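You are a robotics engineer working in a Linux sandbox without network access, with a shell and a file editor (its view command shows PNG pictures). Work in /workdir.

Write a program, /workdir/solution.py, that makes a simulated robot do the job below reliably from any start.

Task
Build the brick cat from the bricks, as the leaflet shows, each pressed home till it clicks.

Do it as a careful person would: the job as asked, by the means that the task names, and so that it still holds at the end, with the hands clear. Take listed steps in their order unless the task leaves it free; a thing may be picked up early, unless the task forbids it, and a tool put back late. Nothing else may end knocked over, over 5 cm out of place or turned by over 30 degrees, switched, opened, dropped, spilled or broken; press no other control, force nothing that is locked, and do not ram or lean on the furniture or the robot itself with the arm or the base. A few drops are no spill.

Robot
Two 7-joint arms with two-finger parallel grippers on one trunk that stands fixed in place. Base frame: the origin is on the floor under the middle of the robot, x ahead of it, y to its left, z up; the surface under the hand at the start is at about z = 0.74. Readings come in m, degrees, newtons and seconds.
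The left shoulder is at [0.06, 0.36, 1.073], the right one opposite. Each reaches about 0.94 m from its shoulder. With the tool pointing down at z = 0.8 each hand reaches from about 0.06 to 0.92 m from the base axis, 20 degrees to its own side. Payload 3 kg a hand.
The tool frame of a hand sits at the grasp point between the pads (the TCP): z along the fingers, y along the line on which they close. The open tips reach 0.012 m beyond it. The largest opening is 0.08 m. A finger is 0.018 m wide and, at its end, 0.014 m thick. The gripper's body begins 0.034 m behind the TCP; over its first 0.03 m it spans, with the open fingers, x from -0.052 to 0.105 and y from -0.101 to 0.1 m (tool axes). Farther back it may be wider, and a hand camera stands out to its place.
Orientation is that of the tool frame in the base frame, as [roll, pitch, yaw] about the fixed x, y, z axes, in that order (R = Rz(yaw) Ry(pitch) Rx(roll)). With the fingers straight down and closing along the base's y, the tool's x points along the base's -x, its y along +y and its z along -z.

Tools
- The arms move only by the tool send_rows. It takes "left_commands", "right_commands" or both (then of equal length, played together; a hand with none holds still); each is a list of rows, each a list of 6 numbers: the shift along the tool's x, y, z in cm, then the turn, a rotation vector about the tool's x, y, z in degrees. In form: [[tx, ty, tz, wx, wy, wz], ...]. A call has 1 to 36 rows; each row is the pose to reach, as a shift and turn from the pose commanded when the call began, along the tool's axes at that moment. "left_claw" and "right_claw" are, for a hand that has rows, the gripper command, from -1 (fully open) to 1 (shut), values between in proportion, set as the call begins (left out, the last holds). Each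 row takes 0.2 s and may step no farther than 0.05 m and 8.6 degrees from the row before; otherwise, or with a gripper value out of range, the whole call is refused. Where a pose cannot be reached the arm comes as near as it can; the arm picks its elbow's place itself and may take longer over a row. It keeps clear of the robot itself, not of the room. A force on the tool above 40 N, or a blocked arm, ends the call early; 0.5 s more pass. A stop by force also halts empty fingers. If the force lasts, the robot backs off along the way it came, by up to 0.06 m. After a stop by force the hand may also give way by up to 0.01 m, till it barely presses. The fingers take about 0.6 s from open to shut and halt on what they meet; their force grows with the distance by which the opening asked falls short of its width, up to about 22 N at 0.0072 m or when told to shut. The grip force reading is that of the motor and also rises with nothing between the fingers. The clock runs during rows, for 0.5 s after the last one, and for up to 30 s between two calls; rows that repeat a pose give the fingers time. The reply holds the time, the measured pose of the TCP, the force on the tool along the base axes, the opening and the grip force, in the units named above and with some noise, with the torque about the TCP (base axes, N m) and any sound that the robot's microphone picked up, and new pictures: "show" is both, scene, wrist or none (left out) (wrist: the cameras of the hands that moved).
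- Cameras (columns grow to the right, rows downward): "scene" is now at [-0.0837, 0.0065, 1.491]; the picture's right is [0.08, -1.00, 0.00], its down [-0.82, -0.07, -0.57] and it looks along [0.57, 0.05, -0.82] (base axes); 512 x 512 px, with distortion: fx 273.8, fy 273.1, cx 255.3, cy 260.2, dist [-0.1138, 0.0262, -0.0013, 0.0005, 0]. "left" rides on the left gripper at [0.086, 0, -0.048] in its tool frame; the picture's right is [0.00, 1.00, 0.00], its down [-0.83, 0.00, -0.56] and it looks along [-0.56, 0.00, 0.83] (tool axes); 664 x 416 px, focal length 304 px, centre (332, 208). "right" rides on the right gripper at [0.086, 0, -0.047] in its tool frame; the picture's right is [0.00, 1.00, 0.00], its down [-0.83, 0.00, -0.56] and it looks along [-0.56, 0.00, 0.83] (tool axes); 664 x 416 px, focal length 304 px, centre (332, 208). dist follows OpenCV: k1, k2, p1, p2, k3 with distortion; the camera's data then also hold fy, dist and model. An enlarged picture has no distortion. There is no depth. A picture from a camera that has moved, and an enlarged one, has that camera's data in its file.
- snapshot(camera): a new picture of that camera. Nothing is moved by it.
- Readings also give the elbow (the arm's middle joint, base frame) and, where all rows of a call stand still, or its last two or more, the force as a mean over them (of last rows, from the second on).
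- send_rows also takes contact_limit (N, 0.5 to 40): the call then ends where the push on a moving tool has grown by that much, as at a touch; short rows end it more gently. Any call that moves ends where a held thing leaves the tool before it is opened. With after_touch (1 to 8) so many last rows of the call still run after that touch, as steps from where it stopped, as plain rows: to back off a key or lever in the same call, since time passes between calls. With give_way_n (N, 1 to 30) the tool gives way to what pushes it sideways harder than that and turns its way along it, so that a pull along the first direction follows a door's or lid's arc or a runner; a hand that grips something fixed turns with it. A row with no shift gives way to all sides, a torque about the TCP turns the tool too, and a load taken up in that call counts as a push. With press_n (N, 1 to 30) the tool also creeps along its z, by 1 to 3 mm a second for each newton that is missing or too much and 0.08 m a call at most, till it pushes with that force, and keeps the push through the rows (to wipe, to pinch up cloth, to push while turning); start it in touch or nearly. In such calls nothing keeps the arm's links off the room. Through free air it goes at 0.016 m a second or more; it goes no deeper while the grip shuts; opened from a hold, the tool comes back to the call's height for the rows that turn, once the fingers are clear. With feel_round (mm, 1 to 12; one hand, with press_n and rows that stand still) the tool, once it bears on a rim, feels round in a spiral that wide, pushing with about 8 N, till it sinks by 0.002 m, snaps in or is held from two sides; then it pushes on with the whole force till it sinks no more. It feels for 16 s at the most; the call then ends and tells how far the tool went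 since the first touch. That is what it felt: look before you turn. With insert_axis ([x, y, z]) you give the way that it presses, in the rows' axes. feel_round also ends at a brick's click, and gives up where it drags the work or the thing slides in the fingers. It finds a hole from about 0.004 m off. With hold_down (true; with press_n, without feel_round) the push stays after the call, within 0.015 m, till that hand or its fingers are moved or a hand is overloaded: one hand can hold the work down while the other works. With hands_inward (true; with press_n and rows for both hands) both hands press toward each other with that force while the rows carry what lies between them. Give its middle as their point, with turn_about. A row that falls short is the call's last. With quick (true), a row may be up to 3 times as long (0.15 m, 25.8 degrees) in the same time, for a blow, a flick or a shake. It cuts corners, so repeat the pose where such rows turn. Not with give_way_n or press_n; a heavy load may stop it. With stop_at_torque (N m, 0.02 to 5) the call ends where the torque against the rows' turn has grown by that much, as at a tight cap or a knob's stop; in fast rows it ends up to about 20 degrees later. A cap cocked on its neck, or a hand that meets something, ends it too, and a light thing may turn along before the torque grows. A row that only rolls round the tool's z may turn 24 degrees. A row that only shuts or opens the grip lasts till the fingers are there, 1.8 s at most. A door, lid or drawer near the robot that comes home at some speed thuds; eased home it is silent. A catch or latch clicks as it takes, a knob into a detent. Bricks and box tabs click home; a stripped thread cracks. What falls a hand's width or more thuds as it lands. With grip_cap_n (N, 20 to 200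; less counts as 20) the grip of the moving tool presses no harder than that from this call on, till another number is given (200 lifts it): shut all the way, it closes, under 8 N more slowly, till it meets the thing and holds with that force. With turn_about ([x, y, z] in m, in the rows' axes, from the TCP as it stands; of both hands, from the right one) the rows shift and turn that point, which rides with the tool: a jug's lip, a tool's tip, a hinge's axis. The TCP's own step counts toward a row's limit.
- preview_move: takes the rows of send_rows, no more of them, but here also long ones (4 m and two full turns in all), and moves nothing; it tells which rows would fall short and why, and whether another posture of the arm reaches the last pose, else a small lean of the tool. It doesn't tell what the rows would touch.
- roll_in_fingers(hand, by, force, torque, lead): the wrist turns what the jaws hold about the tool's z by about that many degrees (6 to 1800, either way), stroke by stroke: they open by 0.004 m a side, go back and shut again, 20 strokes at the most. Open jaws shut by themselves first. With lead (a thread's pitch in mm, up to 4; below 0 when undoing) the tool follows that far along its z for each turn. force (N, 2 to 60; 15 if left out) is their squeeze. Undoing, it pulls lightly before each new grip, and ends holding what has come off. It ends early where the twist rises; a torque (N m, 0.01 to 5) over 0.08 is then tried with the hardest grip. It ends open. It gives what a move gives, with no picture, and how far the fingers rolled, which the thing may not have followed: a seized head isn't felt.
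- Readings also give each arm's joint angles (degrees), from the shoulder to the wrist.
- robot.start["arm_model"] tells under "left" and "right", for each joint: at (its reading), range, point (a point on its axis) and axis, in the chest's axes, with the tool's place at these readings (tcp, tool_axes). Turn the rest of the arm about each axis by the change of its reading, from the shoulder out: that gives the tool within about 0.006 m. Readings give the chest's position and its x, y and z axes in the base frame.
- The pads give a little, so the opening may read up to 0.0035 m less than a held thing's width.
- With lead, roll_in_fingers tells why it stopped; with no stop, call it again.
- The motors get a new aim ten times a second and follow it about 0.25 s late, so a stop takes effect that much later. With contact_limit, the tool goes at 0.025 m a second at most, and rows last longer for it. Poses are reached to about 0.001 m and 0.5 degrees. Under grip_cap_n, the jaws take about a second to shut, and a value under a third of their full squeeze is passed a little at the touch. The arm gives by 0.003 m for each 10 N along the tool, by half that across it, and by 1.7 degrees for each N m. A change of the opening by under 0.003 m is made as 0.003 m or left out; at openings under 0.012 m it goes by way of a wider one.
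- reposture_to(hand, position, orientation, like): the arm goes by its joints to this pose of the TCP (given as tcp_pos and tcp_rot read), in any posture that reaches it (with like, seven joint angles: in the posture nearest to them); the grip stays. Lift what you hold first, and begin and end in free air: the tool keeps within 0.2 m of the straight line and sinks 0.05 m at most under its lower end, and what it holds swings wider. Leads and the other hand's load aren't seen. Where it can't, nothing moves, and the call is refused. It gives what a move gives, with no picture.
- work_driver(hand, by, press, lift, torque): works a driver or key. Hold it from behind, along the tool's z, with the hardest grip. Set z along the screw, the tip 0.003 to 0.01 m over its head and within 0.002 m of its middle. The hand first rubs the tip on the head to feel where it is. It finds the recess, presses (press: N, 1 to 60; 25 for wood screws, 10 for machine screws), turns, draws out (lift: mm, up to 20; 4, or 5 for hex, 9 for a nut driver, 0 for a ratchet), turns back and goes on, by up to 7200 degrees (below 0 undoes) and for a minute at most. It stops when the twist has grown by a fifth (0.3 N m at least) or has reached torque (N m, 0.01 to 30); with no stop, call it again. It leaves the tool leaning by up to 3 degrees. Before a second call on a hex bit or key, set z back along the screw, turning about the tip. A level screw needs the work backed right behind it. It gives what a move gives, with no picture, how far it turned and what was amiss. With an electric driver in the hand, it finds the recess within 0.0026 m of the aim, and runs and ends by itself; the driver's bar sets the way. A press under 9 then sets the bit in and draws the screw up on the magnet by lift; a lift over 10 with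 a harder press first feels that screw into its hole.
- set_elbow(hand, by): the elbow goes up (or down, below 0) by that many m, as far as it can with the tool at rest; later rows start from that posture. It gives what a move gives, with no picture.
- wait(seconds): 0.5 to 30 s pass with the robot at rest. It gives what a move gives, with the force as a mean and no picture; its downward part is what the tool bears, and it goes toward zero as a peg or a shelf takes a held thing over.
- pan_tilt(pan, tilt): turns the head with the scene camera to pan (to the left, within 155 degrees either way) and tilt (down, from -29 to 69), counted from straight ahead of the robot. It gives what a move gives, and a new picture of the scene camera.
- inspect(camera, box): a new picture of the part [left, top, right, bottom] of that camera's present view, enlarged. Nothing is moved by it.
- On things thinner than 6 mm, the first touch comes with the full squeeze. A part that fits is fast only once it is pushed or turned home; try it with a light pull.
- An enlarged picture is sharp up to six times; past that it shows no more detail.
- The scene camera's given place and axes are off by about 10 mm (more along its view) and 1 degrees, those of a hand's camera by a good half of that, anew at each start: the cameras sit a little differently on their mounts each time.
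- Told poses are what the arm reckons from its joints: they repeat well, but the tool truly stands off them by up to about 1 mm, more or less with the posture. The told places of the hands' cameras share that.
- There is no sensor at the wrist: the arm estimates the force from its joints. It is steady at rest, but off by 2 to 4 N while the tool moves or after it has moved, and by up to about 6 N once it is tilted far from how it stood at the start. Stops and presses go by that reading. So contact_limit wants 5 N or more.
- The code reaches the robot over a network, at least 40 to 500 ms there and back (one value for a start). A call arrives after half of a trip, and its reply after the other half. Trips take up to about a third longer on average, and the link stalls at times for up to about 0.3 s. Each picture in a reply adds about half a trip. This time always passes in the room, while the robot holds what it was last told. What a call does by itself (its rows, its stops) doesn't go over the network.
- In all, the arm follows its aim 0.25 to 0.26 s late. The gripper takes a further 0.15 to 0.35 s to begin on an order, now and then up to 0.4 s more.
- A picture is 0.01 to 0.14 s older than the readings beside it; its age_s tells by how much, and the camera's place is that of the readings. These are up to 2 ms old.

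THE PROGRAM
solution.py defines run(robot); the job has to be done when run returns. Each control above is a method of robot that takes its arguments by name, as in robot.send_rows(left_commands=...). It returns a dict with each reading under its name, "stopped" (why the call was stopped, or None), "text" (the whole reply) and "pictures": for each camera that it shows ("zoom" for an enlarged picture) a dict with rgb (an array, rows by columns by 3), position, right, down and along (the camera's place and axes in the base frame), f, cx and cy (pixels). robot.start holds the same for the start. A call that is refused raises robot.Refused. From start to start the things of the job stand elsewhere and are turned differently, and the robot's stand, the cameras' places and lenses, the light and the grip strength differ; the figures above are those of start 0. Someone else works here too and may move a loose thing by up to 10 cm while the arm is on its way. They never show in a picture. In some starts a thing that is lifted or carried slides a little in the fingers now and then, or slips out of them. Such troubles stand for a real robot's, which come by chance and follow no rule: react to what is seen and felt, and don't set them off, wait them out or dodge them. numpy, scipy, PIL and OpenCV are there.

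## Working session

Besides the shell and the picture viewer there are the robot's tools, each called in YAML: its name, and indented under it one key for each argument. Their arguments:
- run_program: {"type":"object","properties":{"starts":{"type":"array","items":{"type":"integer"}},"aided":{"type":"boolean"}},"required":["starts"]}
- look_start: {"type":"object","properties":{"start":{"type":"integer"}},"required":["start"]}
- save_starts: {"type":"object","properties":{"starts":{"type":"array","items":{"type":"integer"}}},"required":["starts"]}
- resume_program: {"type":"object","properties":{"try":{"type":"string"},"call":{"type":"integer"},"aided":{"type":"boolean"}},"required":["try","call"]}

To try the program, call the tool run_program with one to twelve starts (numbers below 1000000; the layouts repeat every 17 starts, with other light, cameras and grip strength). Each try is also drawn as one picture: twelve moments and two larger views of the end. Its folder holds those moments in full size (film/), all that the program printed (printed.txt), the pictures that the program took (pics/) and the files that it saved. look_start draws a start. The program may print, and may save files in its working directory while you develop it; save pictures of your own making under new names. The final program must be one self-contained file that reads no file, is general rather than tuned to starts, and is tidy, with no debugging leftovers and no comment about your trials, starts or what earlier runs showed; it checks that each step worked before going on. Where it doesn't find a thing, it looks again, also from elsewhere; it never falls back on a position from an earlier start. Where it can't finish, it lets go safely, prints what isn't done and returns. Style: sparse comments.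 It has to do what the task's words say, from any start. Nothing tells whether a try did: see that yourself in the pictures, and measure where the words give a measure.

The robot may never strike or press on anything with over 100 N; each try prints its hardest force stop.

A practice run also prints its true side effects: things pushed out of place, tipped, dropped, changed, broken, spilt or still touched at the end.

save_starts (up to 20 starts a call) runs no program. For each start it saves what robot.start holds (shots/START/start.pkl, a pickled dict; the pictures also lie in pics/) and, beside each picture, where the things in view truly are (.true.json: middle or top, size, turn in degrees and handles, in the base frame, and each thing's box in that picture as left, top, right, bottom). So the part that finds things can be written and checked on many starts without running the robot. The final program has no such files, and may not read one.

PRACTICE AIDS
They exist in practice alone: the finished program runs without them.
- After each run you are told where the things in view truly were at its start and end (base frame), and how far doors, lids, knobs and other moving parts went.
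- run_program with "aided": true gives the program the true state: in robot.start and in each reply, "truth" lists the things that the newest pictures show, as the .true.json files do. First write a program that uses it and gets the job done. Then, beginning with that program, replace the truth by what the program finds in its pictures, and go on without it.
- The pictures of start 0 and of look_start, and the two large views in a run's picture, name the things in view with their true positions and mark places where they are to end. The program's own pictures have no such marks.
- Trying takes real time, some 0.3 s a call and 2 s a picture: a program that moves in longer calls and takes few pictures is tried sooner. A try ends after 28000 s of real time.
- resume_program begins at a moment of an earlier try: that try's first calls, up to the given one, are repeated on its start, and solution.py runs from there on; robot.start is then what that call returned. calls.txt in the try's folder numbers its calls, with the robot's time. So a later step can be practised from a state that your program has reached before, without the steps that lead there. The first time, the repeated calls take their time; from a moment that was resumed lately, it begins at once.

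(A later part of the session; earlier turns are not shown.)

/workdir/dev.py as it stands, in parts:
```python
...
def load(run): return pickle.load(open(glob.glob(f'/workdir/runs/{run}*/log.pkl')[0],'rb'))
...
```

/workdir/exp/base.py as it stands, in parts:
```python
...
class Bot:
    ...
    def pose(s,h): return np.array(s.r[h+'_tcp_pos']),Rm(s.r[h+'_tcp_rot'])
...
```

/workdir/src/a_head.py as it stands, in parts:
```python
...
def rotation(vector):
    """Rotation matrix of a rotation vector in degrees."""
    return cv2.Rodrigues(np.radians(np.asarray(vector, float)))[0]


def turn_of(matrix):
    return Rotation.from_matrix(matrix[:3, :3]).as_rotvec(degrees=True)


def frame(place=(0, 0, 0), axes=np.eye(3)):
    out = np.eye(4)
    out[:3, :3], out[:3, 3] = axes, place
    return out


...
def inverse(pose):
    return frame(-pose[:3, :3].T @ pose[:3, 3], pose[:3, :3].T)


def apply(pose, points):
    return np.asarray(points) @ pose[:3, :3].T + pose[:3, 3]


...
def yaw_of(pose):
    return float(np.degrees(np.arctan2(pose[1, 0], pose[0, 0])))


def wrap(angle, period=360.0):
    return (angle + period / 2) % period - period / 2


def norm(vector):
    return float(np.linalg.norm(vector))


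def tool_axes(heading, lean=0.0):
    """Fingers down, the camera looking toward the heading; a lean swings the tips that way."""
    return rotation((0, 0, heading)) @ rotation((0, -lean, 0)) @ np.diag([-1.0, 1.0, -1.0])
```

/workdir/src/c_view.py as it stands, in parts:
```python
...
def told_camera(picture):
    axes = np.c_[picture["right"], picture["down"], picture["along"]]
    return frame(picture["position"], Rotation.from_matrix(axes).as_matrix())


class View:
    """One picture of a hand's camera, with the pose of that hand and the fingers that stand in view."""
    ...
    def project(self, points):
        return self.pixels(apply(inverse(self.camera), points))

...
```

```bash
cd /workdir; cat dev.py exp/base.py exp/aided.py exp/collect.py t4.py t3.py sheet.py
```

```text
import pickle,glob,sys,time
exec(''.join(open(f).read() for f in sorted(glob.glob('/workdir/src/*.py'))))
from sheet import sheet
np.set_printoptions(precision=2,suppress=True,linewidth=170)
def load(run): return pickle.load(open(glob.glob(f'/workdir/runs/{run}*/log.pkl')[0],'rb'))
def tcp(l): return frame(l['pos'],Rotation.from_euler('xyz',l['rot'],degrees=True).as_matrix())
def draw(view,items,k=1,gain=1.0):
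    im=cv2.resize(np.clip(view.rgb[...,::-1]*gain,0,255).astype(np.uint8),None,fx=k,fy=k,interpolation=cv2.INTER_CUBIC)
    for j,(s,pose) in enumerate(items):
        for u,v in view.project(apply(pose,s.points)): cv2.circle(im,(int(((u+.5)*k-.5)*16),int(((v+.5)*k-.5)*16)),12,[(255,0,255),(0,255,255),(255,255,0)][j%3],-1,cv2.LINE_AA,4)
    return im
NOM=frame((.086,0,-.048),Rotation.from_euler('zyx',[90,-34.22,0],degrees=True).as_matrix())
SH={'green base plate':BASE,'white two-by-two brick':WHITE_2X2,'white one-by-two brick':WHITE_1X2,'orange two-by-six brick':ORANGE_2X6,'orange two-by-four brick':ORANGE_2X4,'orange two-by-three brick':ORANGE_2X3,'red two-by-two building plate':RED_PLATE,'brown one-by-two brick':BROWN_1X2,'brown one-by-two sloped brick':BROWN_SLOPE,'pink one-by-two building tile':PINK_TILE}
def mk(l,M=np.eye(4)): return View(l['pic'],tcp(l),NOM@M,l['opening'])
def truth(s):
    import json; T={}
    for k in range(s%17,37,17):
        for c in ('scene','left','right'):
            for t in json.load(open(f'/workdir/shots/{k}/pics/000_{c}.true.json'))['things']: T[t['name'],tuple(t['centre'])]=t
    return list(T.values())
import numpy as np, pickle, os
from scipy.spatial.transform import Rotation as Rot
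def Rm(rpy): return Rot.from_euler('xyz',rpy,degrees=True).as_matrix()
def Rz(a): return Rot.from_euler('z',a,degrees=True).as_matrix()
def Ry(a): return Rot.from_euler('y',a,degrees=True).as_matrix()
def Rx(a): return Rot.from_euler('x',a,degrees=True).as_matrix()
DOWN=np.diag([-1.,1,-1])
def tool(psi,lean=0): return Rz(psi)@Ry(-lean)@DOWN
class Bot:
    def __init__(s,robot):
        s.robot=robot; s.r=robot.start; s.log=[]; s.truth={}
        s.see(s.r)
    def see(s,r,tag=''):
        s.r=r
        if r.get('truth'): s.truth=r['truth']
        return r
    def pose(s,h): return np.array(s.r[h+'_tcp_pos']),Rm(s.r[h+'_tcp_rot'])
    def split(s,h,p,R):
        z=R[:,2]; ax=np.cross([0,0,-1.],z); n=np.linalg.norm(ax)
        tilt=ax/n*np.arctan2(n,-z[2]) if n>1e-9 else np.zeros(3)
        Y=Rot.from_rotvec(-tilt).as_matrix()@R@DOWN
        sg=1 if h=='left' else -1
        mid=np.degrees(np.arctan2(p[1]-0.36*sg,p[0]-0.06))-45*sg
        psi=(np.degrees(np.arctan2(Y[1,0],Y[0,0]))-mid+180)%360-180+mid
        return np.r_[p,np.degrees(tilt[:2]),psi]
    def rows(s,h,way,step=0.04,astep=8.0):
        p0,R0=s.pose(h); a=s.split(h,p0,R0); rows=[]
        for q,Q in way:
            b=s.split(h,np.array(q,float),Q)
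            n=max(1,int(np.ceil(max(np.linalg.norm((b-a)[:3])/step,np.linalg.norm((b-a)[3:])/astep))))
            for i in range(1,n+1):
                c=a+(b-a)*i/n; RR=Rot.from_rotvec([c[3],c[4],0],degrees=True).as_matrix()@Rz(c[5])@DOWN
                rows.append([float(v) for v in np.r_[R0.T@(c[:3]-p0)*100,Rot.from_matrix(R0.T@RR).as_rotvec(degrees=True)]])
            a=b
        return rows
    def go(s,h,way,opening=None,step=0.04,hold=0,**kw):
        rows=s.rows(h,way,step); rows+= [rows[-1]]*hold
        if opening is not None: kw[h+'_claw']=float(np.clip(1-opening/0.04,-1,1))
        r=s.see(s.robot.send_rows(**{h+'_commands':rows},**kw))
        p,R=s.pose(h)
        print(f"t={r['time_s']:.1f} go {h} err {np.round((p-way[-1][0])*1e3,2)} {np.round(Rot.from_matrix(R@way[-1][1].T).as_rotvec(degrees=True),2)} F {r[h+'_wrist_force']} op {r[h+'_opening']} {r[h+'_grip_force']} {r['stopped'] or ''} {s.extra(r)}")
        if 'out of reach' in r['text']: s.save(); raise RuntimeError('reach')
        return r
    def extra(s,r):
        return [l for l in r['text'].split('\n') if not l.startswith(('time_s','left_','right_','chest','head','right joints','left joints'))] or ''
    def keep(s,tag,h,pic):
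        s.log.append(dict(tag=tag,hand=h,pic=pic,pos=s.r[h+'_tcp_pos'],rot=s.r[h+'_tcp_rot'],opening=s.r[h+'_opening'],truth=s.truth,q=s.r[h+'_joint angles']))
    def snap(s,tag,h):
        r=s.robot.snapshot(camera=h); s.truth=r.get('truth') or s.truth; s.keep(tag,h,r['pictures'][h]); return r
    def zoom(s,tag,h,box):
        r=s.robot.inspect(camera=h,box=[int(b) for b in box]); s.keep(tag,h,r['pictures']['zoom']); return r
    def save(s): pickle.dump(s.log,open('log.pkl','wb'))
def find(T,name): return [t for t in T if t['name']==name]
STEPS=[('white two-by-two brick','right',.032,0,6.4,0,7),('white two-by-two brick','left',-.032,0,6.4,0,7),
('orange two-by-six brick','right',0,0,25.6,0,5),('orange two-by-four brick','right',-.016,0,44.8,0,5),('white two-by-two brick','left',.032,0,44.8,0,5),
('red two-by-two building plate','left',.032,0,64,0,1.2),('brown one-by-two brick','right',-.04,0,64,90,5),('orange two-by-three brick','left',.04,0,70.4,0,5),
('white one-by-two brick','left',-.04,0,83.2,90,5),('orange two-by-four brick','left',.032,0,89.6,90,7),('pink one-by-two building tile','right',.056,0,89.6,90,1.2),
('brown one-by-two sloped brick','left',.032,.024,108.8,0,7),('brown one-by-two sloped brick','left',.032,-.024,108.8,0,7)]
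def run(robot):
    b=Bot(robot)
    try: go(b,robot)
    finally: b.save()
def go(b,robot):
    SG={'left':1,'right':-1}
    park=lambda h:(np.array([0.5,0.33*SG[h],0.98]),tool(0))
    for h in ('left','right'):
        R=tool(0,-20); b.go(h,[(np.array([0.66,0.2*SG[h],1.04])-R@[.086,0,-.048],R)],hold=1); r=b.snap('survey',h)
        b.go(h,[park(h)])
    print([k for k in r])
    T=b.see(robot.pan_tilt(pan=0,tilt=42))['truth']; print(len(T))
    pl=find(T,'green base plate')[0]
    last=None; T=list(T)
    for k,(name,h,u,v,z,rot,tip) in enumerate(STEPS):
        if last and last!=h: b.go(last,[park(last)])
        last=h
        c=[t for t in find(T,name)]; w=max(c,key=lambda t:t['centre'][1]*SG[h]); T.remove(w)
        def gp(w):
            psi=w['yaw']+rot; psi=(psi-90*-SG[h]+90)%180-90+90*-SG[h]
            R=tool(psi); g=np.array([*w['centre'][:2],0.74+tip/1e3+.012])
            if 'tile' in name: g+=R[:,0]*.004
            return g,R
        def relook(w):
            c=find(b.truth,name); 
            return min(c,key=lambda t:np.linalg.norm(np.subtract(t['centre'],w['centre']))) if c else w
        wd=0.016 if 'sloped' in name else 0.064 if k==9 else 0.032
        g,R=gp(w); p=b.pose(h)[0]
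        print('---',k,name)
        b.go(h,[([*p[:2],0.92],b.pose(h)[1]),([*g[:2],0.92],R),(g+[0,0,.07],R)],opening=wd+.016); b.snap(f'pre{k}',h)
        for _ in range(4):
            w=relook(w); g,R=gp(w); b.go(h,[(g+[0,0,.035],R)],hold=2); b.snap(f'near{k}',h)
            w2=relook(w)
            if w2['centre']==w['centre']: break
            print('moved',w2); b.go(h,[(g+[0,0,.08],R)],hold=2); b.snap(f'pre{k}',h)
        b.go(h,[(g,R)],step=.012); b.go(h,[(g,R)],opening=0,hold=2); b.snap(f'grip{k}',h)
        def tp():
            P=np.array(pl['centre']); pa=pl['yaw']; t=P+Rz(pa)@[u,v,0]; t[2]=.74+(z+tip)/1e3+.012
            R=tool(pa+(180 if h=='right' else 0))
            if 'tile' in name: t+=R[:,0]*.004
            return t,R
        t,R2=tp(); top=max(t[2]+.025,0.74+z/1e3+.06)
        b.go(h,[([*g[:2],top],R),([*t[:2],top],R2)]); b.snap(f'over{k}',h); pl=(find(b.truth,pl['name'])+[pl])[0]; t,R=tp()
        b.go(h,[(t+[0,0,.009],R)],step=.015); b.snap(f'hover{k}',h); b.zoom(f'hoverz{k}',h,[182,228,482,416])
        b.go(h,[(t+[0,0,.0045],R)],step=.003)
        ok=False
        for kw in (dict(press_n=8),dict(press_n=20),dict(press_n=20,feel_round=3)):
            r=b.see(robot.send_rows(**{h+'_commands':[[0]*6]*6},**kw)); print(kw,b.extra(r),r['stopped'],np.round((b.pose(h)[0]-t)*1e3,1),r[h+'_wrist_force'],r['time_s'])
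            if 'click' in r['text']: ok=True; break
        b.zoom(f'press{k}',h,[182,228,482,416])
        r=b.see(robot.wait(seconds=.5)); print('wait',np.round((b.pose(h)[0]-t)*1e3,1),r[h+'_wrist_force'],b.extra(r))
        b.go(h,[b.pose(h)],opening=wd+.01,hold=2)
        b.go(h,[(t+[0,0,.05],R)],step=.02); b.snap(f'after{k}',h); print([(x['centre'],x['yaw'],x['tilt']) for x in find(b.truth,name)+find(b.truth,pl['name'])])
        if not ok: break
    b.go(h,[park(h)])
def run(robot):
    import io,contextlib
    b=Bot(robot)
    with contextlib.redirect_stdout(io.StringIO()):
        try: go(b,robot)
        finally: b.save()
def go(b,robot):
    SG={'left':1,'right':-1}
    park=lambda h:(np.array([0.5,0.33*SG[h],0.98]),tool(0))
    b.go('left',[park('left')]); b.go('right',[park('right')])
    T=b.see(robot.pan_tilt(pan=0,tilt=42))['truth']
    pl=find(T,'green base plate')[0]; P=np.array(pl['centre'])
    for h in ('left','right'):
        s=SG[h]
        R=tool(0,-12); b.go(h,[(np.array([0.60,0.18*s,1.02])-R@[.086,0,-.048],R)],hold=1); b.snap('survey',h)
        R=tool(0,0); b.go(h,[(np.array([0.62,0.10*s,0.98])-R@[.086,0,-.048],R)],hold=1); b.snap('survey',h)
        for psi,lean,d,op in [(40*s,0,.17,.08),(-25*s,20,.2,.06),(-90*s,0,.15,.04),(-140*s,0,.17,.08)]:
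            R=tool(psi,lean); look=R@np.array([-.56,0,.83]); p=P-look*d-R@np.array([.086,0,-.048])
            b.go(h,[(p,R)],hold=1,opening=op); b.snap('cal',h)
        b.zoom('fing',h,[130,290,330,416]); b.zoom('fing',h,[334,290,534,416])
        c=[t for t in T if t['centre'][1]*s>0.04 and t['centre'][0]<0.77 and t['name']!='green base plate']
        for w in c[:1]+c[-2:]:
            R=tool((w['yaw']+90*s+90)%180-90-90*s); b.go(h,[(np.array([*w['centre'][:2],0.85]),R)],hold=1,opening=.05); b.snap('pre',h)
        if h=='right' and robot.start['truth'][0]['centre'][0]==0.732:
            R=tool(90); b.go(h,[(P+[0,-.04,.11],R)],hold=1)
            for row in ([0]*6,[0]*6,[.05,0,0,0,0,0],[0,.05,0,0,0,0],[0,0,2,0,0,0],[0,0,0,0,0,.5],[-.1,0,0,0,0,0],[0,0,-2,0,0,0]):
                r=b.see(robot.send_rows(right_commands=[row],show='wrist')); b.keep('st_move',h,r['pictures'][h]); b.log[-1]['row']=row
                b.see(robot.wait(seconds=1)); b.snap('st_wait',h)
        b.go(h,[park(h)])
from dev import *
MT={('010_start33','left'):[-2.46,1.43,8.37,.21,.02,-.06],('010_start33','right'):[-3.76,.43,-5.2,.24,-.31,.54],('010_start11','left'):[4.58,2.76,.22,.09,-.31,.05],('010_start11','right'):[-.76,-2.51,8.36,-.47,-.13,-.53],('010_start35','left'):[-3.94,6.82,11.53,-.28,0,.14],('010_start35','right'):[-1.44,-.14,9.31,.6,-.52,-.4]}
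REG=((.48,1.0),(-.45,.5))
def check(found,T,v):
    out=[];used=set()
    for p in found:
        c=[t for t in T if SH.get(t['name']) is p.shape and norm(np.subtract(t['centre'][:2],p.place[:2]))<.006]
        dy=wrap(yaw_of(p.pose)-c[0]['yaw']-180*p.shape.sloped,p.shape.period) if c else 0
        if c and abs(dy)<6: used.add(id(c[0])); out.append(f'{p.score:.2f}')
        else: out.append(f'FALSE({p.shape.name} {p.place[:2]} {p.score:.2f} w{p.weight:.0f} {dy:.0f})')
    for t in T:
        if t['name'] in SH and id(t) not in used:
            sh=SH[t['name']]; P=flat(*t['centre'][:2],.74,t['yaw']+180*sh.sloped); n=len(Sighting(v,[(sh,np.eye(4))],P).points)/len(sh.points)
            if n>.5:
                P,sc,_=settle(v,[(sh,np.eye(4))],P); out.append(f"MISS({sh.name} {n:.2f} sc{sc:.2f} col{has_colour(v,sh,P)})")
    return ' '.join(out)
if __name__=='__main__':
  ims=[]
  for (run,h),m in MT.items():
    T=truth(int(run[9:])); lf=[t for t in T if t['name']=='leaflet']
    lf=lf[0] if lf else dict(centre=[1.085,-.121],yaw=-93)
    LP=flat(*lf['centre'][:2],.74,lf['yaw'])@flat(0,-.0965,0)
    for l in load(run):
        if l['hand']!=h or l['tag'] not in('survey','pre'): continue
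        v=mk(l,nudge(m)); t=time.time(); f=find_pieces(v,list(SH.values()),.74,REG,[(LEAFLET,LP)])
        print(run[4:],h,l['tag'],f'{time.time()-t:.1f}s',check(f,T,v))
        if run=='010_start35' and l['tag']=='survey':
            im=draw(v,[(Sighting(v,[(p.shape,np.eye(4))],p.pose),p.pose) for p in f]+[(LEAFLET,LP)])
            for s,at in v.fingers:
                for a,b in s.edges(): cv2.line(im,*[tuple(int(q) for q in v.project(apply(at,z))) for z in (a,b)],(0,255,0))
            ims.append(im)
  sheet(ims,'pics/s.png')
from t2 import *
NOM=frame((.086,0,-.048),Rotation.from_euler('zyx',[90,-34.22,0],degrees=True).as_matrix())
body=[(BASE,np.eye(4))]
def calib(Ls,usetcp=False):
    S=[];rel=[];told=[]
    for l in Ls:
        t=[t for t in l['truth'] if t['name']=='green base plate'][0]; v=View(l['pic'])
        P0=flat(*t['centre'][:2],.74,t['yaw']); P=lock(v,P0); rel.append(inverse(v.camera)@P); told.append(tcp(l)@NOM if usetcp else v.told)
    from scipy.optimize import least_squares
    def res(x):
        P=slid(P0,np.array([x[6:10]]))[0]; out=[]
        for c,r in zip(told,rel):
            Q=c@nudge(x[:6])@r; out+=[*(Q[:3,3]-P[:3,3])*1e3/.4,*turn_of(Q@inverse(P))/.15]
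        return np.r_[out,x[:3]/10,x[3:6]]
    r=least_squares(res,np.zeros(10)); e=np.sqrt(np.diag(np.linalg.inv(r.jac.T@r.jac)))
    f=r.fun[:-6].reshape(-1,6)*[.4,.4,.4,.15,.15,.15]
    return r.x,e,f
if __name__=='__main__':
  for run in ('006','010_start33','010_start11','010_start35'):
    L=load(run)
    for h in SIDE:
        Ls=[l for l in L if l['tag'] in('cal','calz') and l['hand']==h]
        if not Ls: continue
        for u in (0,1):
            x,e,f=calib(Ls,u); print(run,h,'tcp' if u else 'cam',x,np.sqrt((f**2).mean(0)))
  print(e)
  L=load('010_start33'); x,e,f=calib([l for l in L if l['tag']=='cal' and l['hand']=='right']); M=nudge(x[:6]); P=None
  for l in L:
    if l['tag'][:2]!='st': continue
    v=View(l['pic'],M)
    if P is None: P=lock(v,flat(.732,-.023,.74,-112)); T0=v.told@inverse(NOM); P=flat(*P[:3,3],yaw_of(P))
    s=Sighting(v,body,P); Ci=inverse(v.camera); y,_=fit([s],lambda x:[Ci@P@nudge(x)],[5,5,5,.01,.01,2]); Q=P@nudge(y)
    a=inverse(T0)@v.told@inverse(NOM); b=inverse(T0)@tcp(l); c=inverse(T0)@P@inverse(Q)@v.told@inverse(NOM)
    print(l['tag'],l.get('row',''),'\n   cam',a[:3,3]*1e3,turn_of(a),'tcp',b[:3,3]*1e3,turn_of(b),'vis',c[:3,3]*1e3,turn_of(c)[2].round(2))
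import sys,pickle,cv2,numpy as np
def sheet(ims,out,cols=2,scale=1.0):
    ims=[cv2.resize(i,None,fx=scale,fy=scale,interpolation=cv2.INTER_AREA) for i in ims]
    h=max(i.shape[0] for i in ims); w=max(i.shape[1] for i in ims)
    ims=[cv2.copyMakeBorder(i,0,h-i.shape[0],0,w-i.shape[1],cv2.BORDER_CONSTANT) for i in ims]
    while len(ims)%cols: ims.append(ims[0]*0)
    cv2.imwrite(out,np.vstack([np.hstack(ims[i:i+cols]) for i in range(0,len(ims),cols)]))
if __name__=='__main__':
    L=pickle.load(open(sys.argv[1]+'/log.pkl','rb'))
    idx=[int(a) for a in sys.argv[2].split(',')]
    sheet([np.ascontiguousarray(L[i]['pic']['rgb'][...,::-1]) for i in idx],'pics/s.png',int(sys.argv[3]) if len(sys.argv)>3 else 2,float(sys.argv[4]) if len(sys.argv)>4 else 1)
```

View /workdir/start0/pics/000_scene.png

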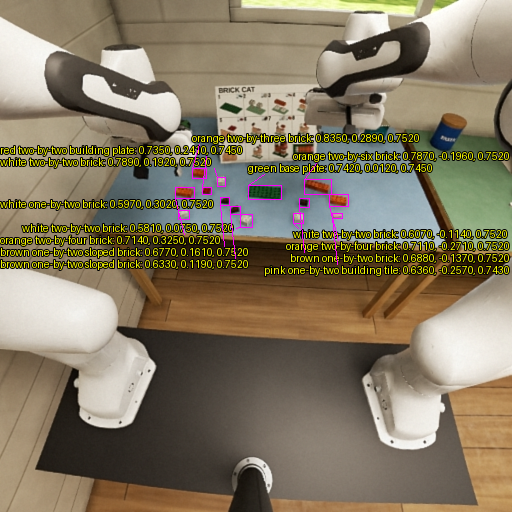

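View /workdir/pics/s.png

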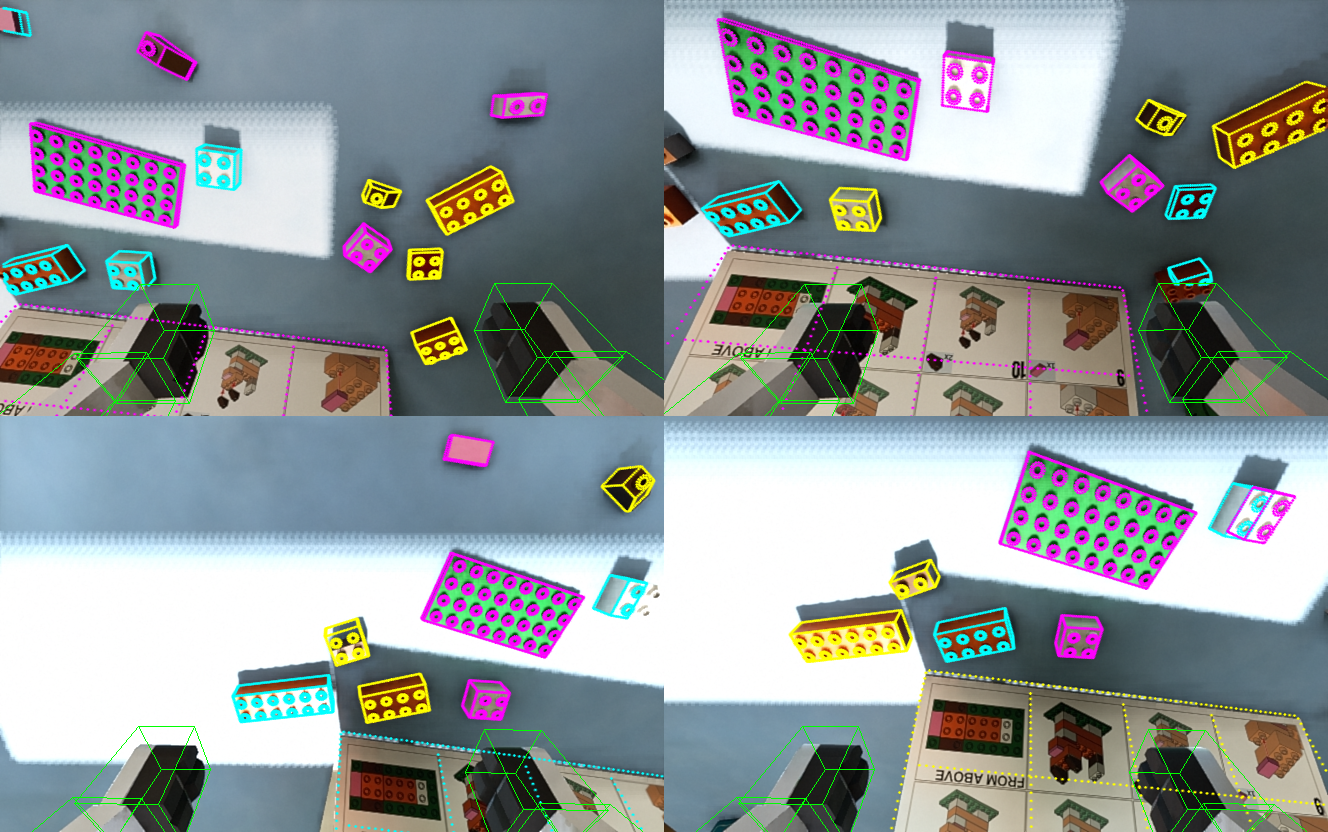

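```bash
cd /workdir; cat tab.py; python - <<'E'
import json
for s in range(17):
    T={}
    for c in ('scene','left','right'):
        for t in json.load(open(f'/workdir/shots/{s}/pics/000_{c}.true.json'))['things']: T[t['name'],tuple(t['centre'])]=t
    def sh(n):
        return n.replace('two','2').replace('one','1').replace('three','3').replace('four','4').replace('six','6').replace('-by-','x').replace(' brick','').replace('building ','').replace('orange ','o').replace('white ','w').replace('brown ','b').replace('green base ','').replace('pink 1x2 ','').replace('red 2x2 plate','red').replace('b1x2 sloped','slope')
    print(s,' | '.join(f"{sh(t['name'])} {t['centre'][0]*100:.0f},{t['centre'][1]*100:.0f},{t['yaw']:.0f}" for t in T.values()))
E
```

```text
import json,pickle
for s in range(17):
    T={}
    for c in ['scene','left','right']:
        for t in json.load(open(f'shots/{s}/pics/000_{c}.true.json'))['things']:
            T[(t['name'],tuple(t['centre']))]=t
    d=pickle.load(open(f'shots/{s}/start.pkl','rb'))
    print('==',s,len(T),d['left_tcp_pos'],d['right_tcp_pos'],d['head pan, tilt'], d['pictures']['left']['f'],d['pictures']['right']['f'], d['pictures']['left'].get('dist'))
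    print('; '.join(f"{t['name'].replace('-by-','x').replace('two','2').replace('one','1').replace('three','3').replace('four','4').replace('six','6').replace(' brick','').replace('building ','')} {t['centre'][0]:.2f},{t['centre'][1]:.2f},{t['foot_top_z'][0]:.3f},{t['yaw']:.0f}"+(f" T{t['tilt']}" if t['tilt'] else '') for t in T.values()))
0 plate 74,1,-93 | w2x2 61,-11,96 | w2x2 58,8,66 | o2x6 79,-20,70 | o2x4 71,-27,79 | w2x2 79,19,101 | red 74,24,86 | b1x2 69,-14,78 | o2x3 84,29,80 | w1x2 60,30,121 | o2x4 71,32,-99 | tile 64,-26,-81 | slope 68,16,83 | slope 63,12,112
1 plate 69,-3,-107 | w2x2 79,-3,86 | w2x2 68,8,82 | o2x6 79,-23,98 | o2x4 79,-12,105 | w2x2 76,21,54 | red 78,27,93 | b1x2 73,-17,110 | o2x3 88,30,117 | w1x2 63,33,93 | o2x4 71,30,-59 | tile 56,-8,-99 | slope 59,5,53 | slope 71,22,71 | leaflet 97,2,-99
2 plate 69,0,-98 | w2x2 75,-11,84 | w2x2 72,23,66 | o2x6 81,-12,82 | o2x4 60,-14,113 | w2x2 90,19,79 | red 81,30,87 | b1x2 67,-14,128 | o2x3 90,31,68 | w1x2 70,30,55 | o2x4 81,14,-115 | tile 68,-25,-121 | slope 67,12,81 | slope 75,10,69
3 plate 67,-3,-108 | w2x2 76,-3,128 | w2x2 75,15,85 | o2x6 78,-23,97 | o2x4 70,-22,86 | w2x2 74,24,73 | red 78,30,75 | b1x2 68,-14,103 | o2x3 89,24,123 | w1x2 59,23,67 | o2x4 71,31,-99 | tile 76,-10,-81 | slope 60,15,82 | slope 65,18,103 | leaflet 98,-8,-76
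4 plate 72,-3,-99 | w2x2 81,-3,119 | w2x2 71,20,68 | o2x6 79,-20,98 | o2x4 71,-23,84 | w2x2 82,16,85 | red 70,27,92 | b1x2 56,-9,104 | o2x3 84,26,91 | w1x2 66,33,62 | o2x4 58,25,-92 | tile 64,-14,-65 | slope 73,8,92 | slope 76,17,95
5 plate 70,-3,-108 | w2x2 74,-15,106 | w2x2 60,7,63 | o2x6 79,-16,90 | o2x4 59,-24,111 | w2x2 73,16,80 | red 80,28,72 | b1x2 59,-8,84 | o2x3 85,25,85 | w1x2 56,22,97 | o2x4 73,29,-92 | tile 58,-17,-85 | slope 65,12,84 | slope 79,19,75
6 plate 69,0,-124 | w2x2 73,-12,76 | w2x2 72,13,58 | o2x6 82,-13,78 | o2x4 73,-25,78 | w2x2 76,20,69 | red 78,31,108 | b1x2 64,-12,80 | o2x3 83,16,84 | w1x2 62,26,92 | o2x4 71,32,-122 | tile 62,-21,-77 | slope 78,12,93 | slope 55,17,105
7 plate 74,-2,-109 | w2x2 60,-14,122 | w2x2 60,20,121 | o2x6 78,-15,66 | o2x4 76,-26,106 | w2x2 72,18,73 | red 77,29,99 | b1x2 60,-9,106 | o2x3 90,29,112 | w1x2 80,20,129 | o2x4 71,27,-94 | tile 55,-21,-99 | slope 56,12,108 | slope 64,15,96 | leaflet 99,-7,-73
8 plate 76,-0,-83 | w2x2 66,-10,123 | w2x2 64,6,103 | o2x6 85,-8,78 | o2x4 73,-23,113 | w2x2 71,10,84 | red 81,30,67 | b1x2 75,-16,57 | o2x3 86,24,88 | w1x2 65,32,73 | o2x4 71,28,-81 | tile 79,-25,-95 | slope 65,14,120 | slope 74,17,96
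9 plate 70,-2,-75 | w2x2 62,-6,103 | w2x2 79,9,116 | o2x6 84,-16,85 | o2x4 74,-25,84 | w2x2 81,15,65 | red 70,24,86 | b1x2 67,-13,61 | o2x3 86,29,99 | w1x2 59,18,109 | o2x4 72,32,-83 | tile 63,-22,-99 | slope 76,21,85 | slope 61,10,73
10 plate 69,-4,-97 | w2x2 72,-16,94 | w2x2 82,10,128 | o2x6 80,-13,65 | o2x4 61,-21,91 | w2x2 84,23,71 | red 77,33,60 | b1x2 77,-4,52 | o2x3 87,32,83 | w1x2 76,24,89 | o2x4 70,32,-86 | tile 67,-26,-117 | slope 72,10,80 | slope 58,17,105
11 plate 69,-1,-78 | w2x2 71,-18,60 | w2x2 82,9,87 | o2x6 82,-9,105 | o2x4 77,-27,82 | w2x2 82,17,84 | red 74,18,103 | b1x2 64,-16,83 | o2x3 76,36,86 | w1x2 58,31,67 | o2x4 72,27,-79 | tile 64,-22,-82 | slope 75,11,82 | slope 66,27,125
12 plate 70,-4,-52 | w2x2 71,-15,104 | w2x2 77,10,59 | o2x6 77,-19,92 | o2x4 61,-22,103 | w2x2 71,10,114 | red 77,30,94 | b1x2 58,-12,83 | o2x3 88,26,101 | w1x2 70,34,74 | o2x4 71,27,-95 | tile 69,-21,-109 | slope 61,14,122 | slope 64,20,120
13 plate 70,4,-89 | w2x2 70,-10,81 | w2x2 62,10,117 | o2x6 78,-17,95 | o2x4 73,-27,92 | w2x2 72,18,61 | red 78,25,101 | b1x2 72,-16,94 | o2x3 88,29,53 | w1x2 64,32,76 | o2x4 73,28,-89 | tile 58,-11,-68 | slope 77,19,126 | slope 61,23,64 | leaflet 93,-7,-85
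14 plate 74,-3,-88 | w2x2 71,-18,128 | w2x2 82,17,58 | o2x6 84,-14,92 | o2x4 78,-15,97 | w2x2 71,13,95 | red 81,25,71 | b1x2 62,-14,69 | o2x3 87,27,79 | w1x2 77,19,104 | o2x4 71,27,-104 | tile 66,-15,-95 | slope 58,9,66 | slope 66,18,118
15 plate 71,4,-98 | w2x2 78,-10,57 | w2x2 78,6,88 | o2x6 79,-19,102 | o2x4 61,-24,74 | w2x2 79,14,87 | red 82,31,87 | b1x2 57,-16,95 | o2x3 90,30,61 | w1x2 63,29,76 | o2x4 71,27,-81 | tile 74,-24,-88 | slope 62,7,95 | slope 56,21,101 | leaflet 101,-4,-106
16 plate 73,-2,-112 | w2x2 72,-20,116 | w2x2 64,7,55 | o2x6 84,-6,89 | o2x4 79,-26,85 | w2x2 70,12,102 | red 78,19,89 | b1x2 61,-5,114 | o2x3 92,28,61 | w1x2 65,29,80 | o2x4 59,27,-82 | tile 58,-10,-67 | slope 65,15,86 | slope 72,19,124 | leaflet 105,-1,-106
```

```bash
cd /workdir; ls runs; ls runs/008_start17 runs/008_start17/pics | head -30; sed -n 1,6p runs/008_start17/calls.txt | cut -c1-300; cat runs/008_start17/pics/$(ls runs/008_start17/pics | grep json | sed -n 5p) | head -c 700; echo; cat t2.py | head -16; df -h . | tail -1; python - <<'E'
import pickle,numpy as np
print({tuple(np.round(pickle.load(open(f'/workdir/shots/{s}/start.pkl','rb'))['chest position'],3)) for s in range(37)})
d=pickle.load(open(f'/workdir/shots/0/start.pkl','rb')); print(d['arm_model']['left'])
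a=np.array([pickle.load(open(f'/workdir/shots/{s}/start.pkl','rb'))['left_tcp_pos']+pickle.load(open(f'/workdir/shots/{s}/start.pkl','rb'))['right_tcp_pos'] for s in range(37)]); print(a.min(0),a.max(0))
E
grep -n "press_n\|wait" runs/008_start17/printed.txt | cut -c1-420
```

```text
002_start1
003_start0
003_start1
003_start2
004_start1
005_start5
006_start5
008_start17
009_start10
009_start11
009_start33
009_start35
009_start8
010_start11
010_start33
010_start35
runs/008_start17:
calls.txt
film
film.png
log.pkl
pics
printed.txt
solution.py

runs/008_start17/pics:
000_left.json
000_left.png
000_right.json
000_right.png
000_scene.json
000_scene.png
002_left.json
002_left.png
006_right.json
006_right.png
008_scene.json
008_scene.png
010_right.json
010_right.png
013_right.json
013_right.png
016_right.json
016_right.png
018_right.json
018_right.png
1 2.1 s send_rows
2 2.2 s snapshot
3 4.2 s send_rows
4 5.9 s send_rows
5 6.0 s snapshot
6 8.0 s send_rows
{"position": [0.6599, -0.1995, 1.0408], "right": [-0.0007, 1.0, -0.001], "down": [0.9689, 0.0009, 0.2473], "along": [0.2473, -0.0008, -0.9689], "f": 303.9, "cx": 332.0, "cy": 208.0, "age_s": 0.132}
from dev import *
def dims(v,shape,P):
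    s=Sighting(v,[(shape,np.eye(4))],P); Ci=inverse(v.camera); p0=s.points.copy()
    ring=p0[:,2]>shape.height+1e-3
    d=p0[:,None,:2]-shape.studs; k=np.linalg.norm(d,axis=2).argmin(1); d=d[np.arange(len(d)),k]; r=np.linalg.norm(d,axis=1); rad=np.c_[d/r[:,None],0*r]
    out=ring&(r>4e-3); inn=ring&~out
    ed=np.c_[np.sign(p0[:,:2])*(np.abs(p0[:,:2])>shape.size[:2]/2-1e-5),0*r]*~ring[:,None]
    modes=[rad*out[:,None],UP*out[:,None],rad*inn[:,None],UP*inn[:,None],ed]
    def pts(x): return apply(Ci@P@nudge(x[:6]),p0+sum(m*a*MM for m,a in zip(modes,x[6:])))
    x=np.zeros(11)
    for reach in (.5,.4,.3,.2,.2,.2):
        l=pts(x); px=v.pixels(l); n=v.normals(l,s.ways@(Ci@P)[:3,:3].T); w_=max(reach*s.scale,.8)
        o,w=v.find_edges(px,n,w_); w=w/(1+(o/w_)**2)**2
        J=np.stack([((v.pixels(pts(x+.01*u))-px)*n).sum(1)/.01 for u in np.eye(11)],1)
        x+=np.linalg.solve(J.T@(J*w[:,None])+np.eye(11)*.1,J.T@(o*w))
    return x,np.sqrt((w*o*o).sum()/w.sum())/s.scale
/dev/vda        252G  1.8G   80G   3% /
{(np.float64(0.0), np.float64(-0.0), np.float64(1.073))}
{'at': [4.04, -16.96, 6.08, 143.69, 2.19, 53.24, 8.5], 'range': [[-164.0, 164.0], [-99.0, 99.0], [-164.0, 164.0], [6.0, 174.0], [-164.0, 164.0], [-33.0, 179.0], [-209.0, 119.0]], 'point': [[0.06, 0.36, 0.0], [0.06, 0.36, 0.0], [-0.032, 0.3665, 0.3023], [0.0457, 0.3523, 0.3262], [0.3981, 0.2962, 0.1622], [0.3981, 0.2962, 0.1622], [0.4851, 0.2831, 0.0551]], 'axis': [[0.0, 0.0, -1.0], [0.0704, 0.9975, 0.0], [0.291, -0.0205, -0.9565], [0.1711, 0.9848, 0.0309], [-0.7919, 0.1188, 0.599], [0.1486, 0.9889, 0.0003], [0.0006, -0.0004, 1.0]], 'slides': [False, False, False, False, False, False, False], 'tcp': [0.485, 0.2832, -0.0449], 'tool_axes': [[-1.0, 0.0008, 0.0007], [0.0008, 1.0, 0.0004], [-0.0006, 0.0004, -1.0]]}
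[ 0.2701  0.2054  0.9758  0.4841 -0.2513  0.9746] [ 0.6163  0.5854  1.1014  0.6788 -0.0944  1.0823]
15:{'press_n': 8}  None [1.  0.2 3.3] [-3.0, -3.2, 8.4] 23.5
16:{'press_n': 20} ['heard: click'] None [2.1 1.  0.4] [-6.2, -4.4, 19.5] 25.3
17:wait [2.2 1.  0.4] [-5.9, -4.3, 19.5] 
30:{'press_n': 8}  None [ 0.4 -0.2  5.8] [-0.5, -1.2, 8.0] 46.0
31:{'press_n': 20}  None [ 2.1 -0.5  5.9] [-2.3, 0.3, 18.3] 47.8
32:{'press_n': 20, 'feel_round': 3} ['the left tool went since the first touch: [0.0004, -0.0008, -0.0041]', 'heard: click', 'stopped in row 6 (left hand): it sank and bears again, or is held from two sides; the commanded pose is now the measured one'] stopped in row 6 (left hand): it sank and bears again, or is held from two sides; the commanded pose is now the measured one [ 2.3 -1.2  1.7] [0.2, -2.2, 0.3] 60.0
33:wait [ 2.3 -1.2  1.7] [-0.1, -2.2, 0.2] 
46:{'press_n': 8}  None [ 0.7 -0.1  8. ] [-0.5, -1.7, 7.4] 81.2
47:{'press_n': 20}  None [1.  0.5 7.8] [-5.0, -4.5, 19.6] 83.0
48:{'press_n': 20, 'feel_round': 3} ['the right tool went since the first touch: [-0.0017, 0.0027, -0.0012]'] None [-0.7  3.2  6.6] [-1.9, -1.6, 7.6] 99.7
49:wait [0.2 3.3 6.5] [-3.1, -2.3, 7.3] 
```

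```bash
cd /workdir; sed -n 17,28p t2.py; cat > src/e_arm.py <<'E'


# ---------------------------------------------------------------- arms

class Trouble(Exception):
    """A step went otherwise than planned."""


ARM_SPAN, WRIST_OFFSET, WRIST_LENGTH, WRIST_TURN = 0.703, 0.088, 0.207, 152
FULL_OPENING = 0.08


class Arm:
    def __init__(self, robot, name):
        self.robot, self.name, self.side = robot, name, SIDE[name]
        self.shoulder = np.array(robot.start["chest position"]) + (0.06, 0.36 * self.side, 0)
        self.home = frame((0.46, 0.36 * self.side, 0.98), tool_axes(0))
        self.read(robot.start)
        self.mount = inverse(self.tool) @ told_camera(robot.snapshot(camera=name)["pictures"][name])
        self.held = None

    def read(self, reply):
        axes = Rotation.from_euler("xyz", reply[f"{self.name}_tcp_rot"], degrees=True).as_matrix()
        self.tool = frame(reply[f"{self.name}_tcp_pos"], axes)
        self.opening = reply[f"{self.name}_opening"]
        self.force = np.array(reply[f"{self.name}_wrist_force"])
        return reply

    def bearing(self, place):
        return np.degrees(np.arctan2(*(place - self.shoulder)[1::-1]))

    def coordinates(self, pose):
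        """Place, tilt and heading, the heading counted so that the wrist never winds past its stop."""
        axis = np.cross(-UP, pose[:3, 2])
        tilt = axis * np.degrees(np.arctan2(norm(axis), -pose[2, 2])) / max(norm(axis), 1e-12)
        middle = self.bearing(pose[:3, 3]) - 45 * self.side
        heading = yaw_of(rotation(-tilt) @ pose[:3, :3] @ tool_axes(0))
        return np.r_[pose[:3, 3], tilt[:2], middle + wrap(heading - middle)]

    def between(self, start, end, step=0.04, turn=8.0):
        a, b = self.coordinates(start), self.coordinates(end)
        count = max(1, int(np.ceil(max(norm((b - a)[:3]) / step, norm((b - a)[3:]) / turn))))
        return [frame(c[:3], rotation((c[3], c[4], 0)) @ tool_axes(c[5])) for c in np.linspace(a, b, count + 1)[1:]]

    def slack(self, pose):
        """How much farther the arm could stretch at this pose; below zero if the pose is out of reach."""
        if abs(self.coordinates(pose)[5] - self.bearing(pose[:3, 3]) + 45 * self.side) > WRIST_TURN:
            return -1.0
        shoulder = apply(inverse(pose), self.shoulder)
        return ARM_SPAN - np.hypot(norm(shoulder[:2]) - WRIST_OFFSET, shoulder[2] + WRIST_LENGTH)

    def send(self, rows, opening=None, **options):
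        if opening is not None:
            options[f"{self.name}_claw"] = float(np.clip(1 - 2 * opening / FULL_OPENING, -1, 1))
        rows = [[float(value) for value in row] for row in rows]
        return self.read(self.robot.send_rows(**{f"{self.name}_commands": rows}, **options))

    def move(self, *way, step=0.04, hold=1, **options):
        """Goes through the poses in straight legs. Returns whether it was not stopped."""
        poses = [pose for leg in itertools.pairwise((self.tool, *way)) for pose in self.between(*leg, step)]
        for first in range(0, len(poses), 32):
            steps = inverse(self.tool) @ np.array(poses[first:first + 32])
            rows = [np.r_[100 * pose[:3, 3], turn_of(pose)] for pose in steps]
            if self.send(rows + rows[-1:] * hold, **options)["stopped"]:
                return False
        return True

    def go(self, *way, **options):
        if not self.move(*way, **options) or norm((self.tool - way[-1])[:3, 3]) > 6 * MM:
            raise Trouble(f"the {self.name} hand was held up on its way")

    def set_opening(self, opening):
        self.send(np.zeros((3, 6)), opening)

    def look(self):
        picture = self.robot.snapshot(camera=self.name)["pictures"][self.name]
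        return View(picture, self.tool, self.mount, self.opening)

    def zoom(self, view, points):
        """An enlarged picture of the part of the present view that shows these points."""
        pixels = np.clip(view.project(points), 0, view.size)
        low, high = pixels.min(axis=0), pixels.max(axis=0)
        half = view.size * np.clip(((high - low) / view.size).max(), 0.17, 1) / 2
        middle = np.clip((low + high) / 2, half, view.size - half)
        reply = self.robot.inspect(camera=self.name, box=[round(edge) for edge in np.r_[middle - half, middle + half]])
        return View(reply["pictures"]["zoom"], self.tool, self.mount, self.opening)

    def facing(self, point, heading, lean, distance):
        """The tool pose that has the point in the middle of the picture."""
        axes = tool_axes(heading, lean)
        return frame(point - axes @ apply(self.mount, (0, 0, distance)), axes)
E
python - <<'E'
import pickle,numpy as np
L=pickle.load(open('/workdir/runs/008_start17/log.pkl','rb'))
for i,l in enumerate(L): print(i,l['tag'],l['hand'],l['pic']['position'],l['pic']['along'],l['pic']['f'],l['pic']['cx'],l['pic']['cy']) if 'hover' in l['tag'] else print(i,l['tag'],end='; ')
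E
python sheet.py runs/008_start17 5,7,13,15,21,23
```

```text
def lock(v,P0):
    body=[(BASE,np.eye(4))]
    s=Sighting(v,body,P0); c=slid(P0,spread_of((12,1.5),(12,1.5),(16,4),(2,2))); sc=s.scores(c,1.5,250); P=c[sc.argmax()]
    c=slid(P,spread_of((1.5,.5),(1.5,.5),(3,1),(1.5,.5))); sc=s.scores(c,.5,250); P=c[sc.argmax()]
    s=Sighting(v,body,P); Ci=inverse(v.camera)
    x,e=fit([s],lambda x:[Ci@P@nudge(x)],[5,5,5,2,2,2]); return P@nudge(x)
if __name__=='__main__':
    for run,idx in (('006',range(10)),('009_start11',[2]),('009_start33',[2]),('009_start35',[2]),('009_start10',[2]),('009_start8',[2])):
        L=load(run)
        for i in idx:
            t=[t for t in L[i]['truth'] if t['name']=='green base plate'][0]; v=View(L[i]['pic'])
            P0=flat(*t['centre'][:2],.74,t['yaw']); P=lock(v,P0); x,rms=dims(v,BASE,P); print(run,i,x[6:],round(rms,3),(P[:3,3]-P0[:3,3])*1e3)
0 survey; 1 survey; 2 pre0; 3 near0; 4 grip0; 5 over0; 6 hover0 right [ 0.7354 -0.1048  0.8219] [ 0.0326  0.5655 -0.8241] 303.9 332.0 208.0
7 hoverz0 right [ 0.7356 -0.1048  0.8219] [ 0.0327  0.5654 -0.8242] 672.4 332.0 -44.3
8 press0; 9 after0; 10 pre1; 11 near1; 12 grip1; 13 over1; 14 hover1 left [0.7507 0.1307 0.8221] [-0.0278 -0.5612 -0.8272] 303.9 332.0 208.0
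15 hoverz1 left [0.7507 0.1308 0.822 ] [-0.0281 -0.5611 -0.8273] 672.4 332.0 -44.3
16 press1; 17 after1; 18 pre2; 19 near2; 20 grip2; 21 over2; 22 hover2 right [ 0.7419 -0.073   0.8403] [ 0.0284  0.5599 -0.828 ] 303.9 332.0 208.0
23 hoverz2 right [ 0.7419 -0.073   0.8401] [ 0.0284  0.5597 -0.8281] 672.4 332.0 -44.3
24 press2; 25 after2; 
```

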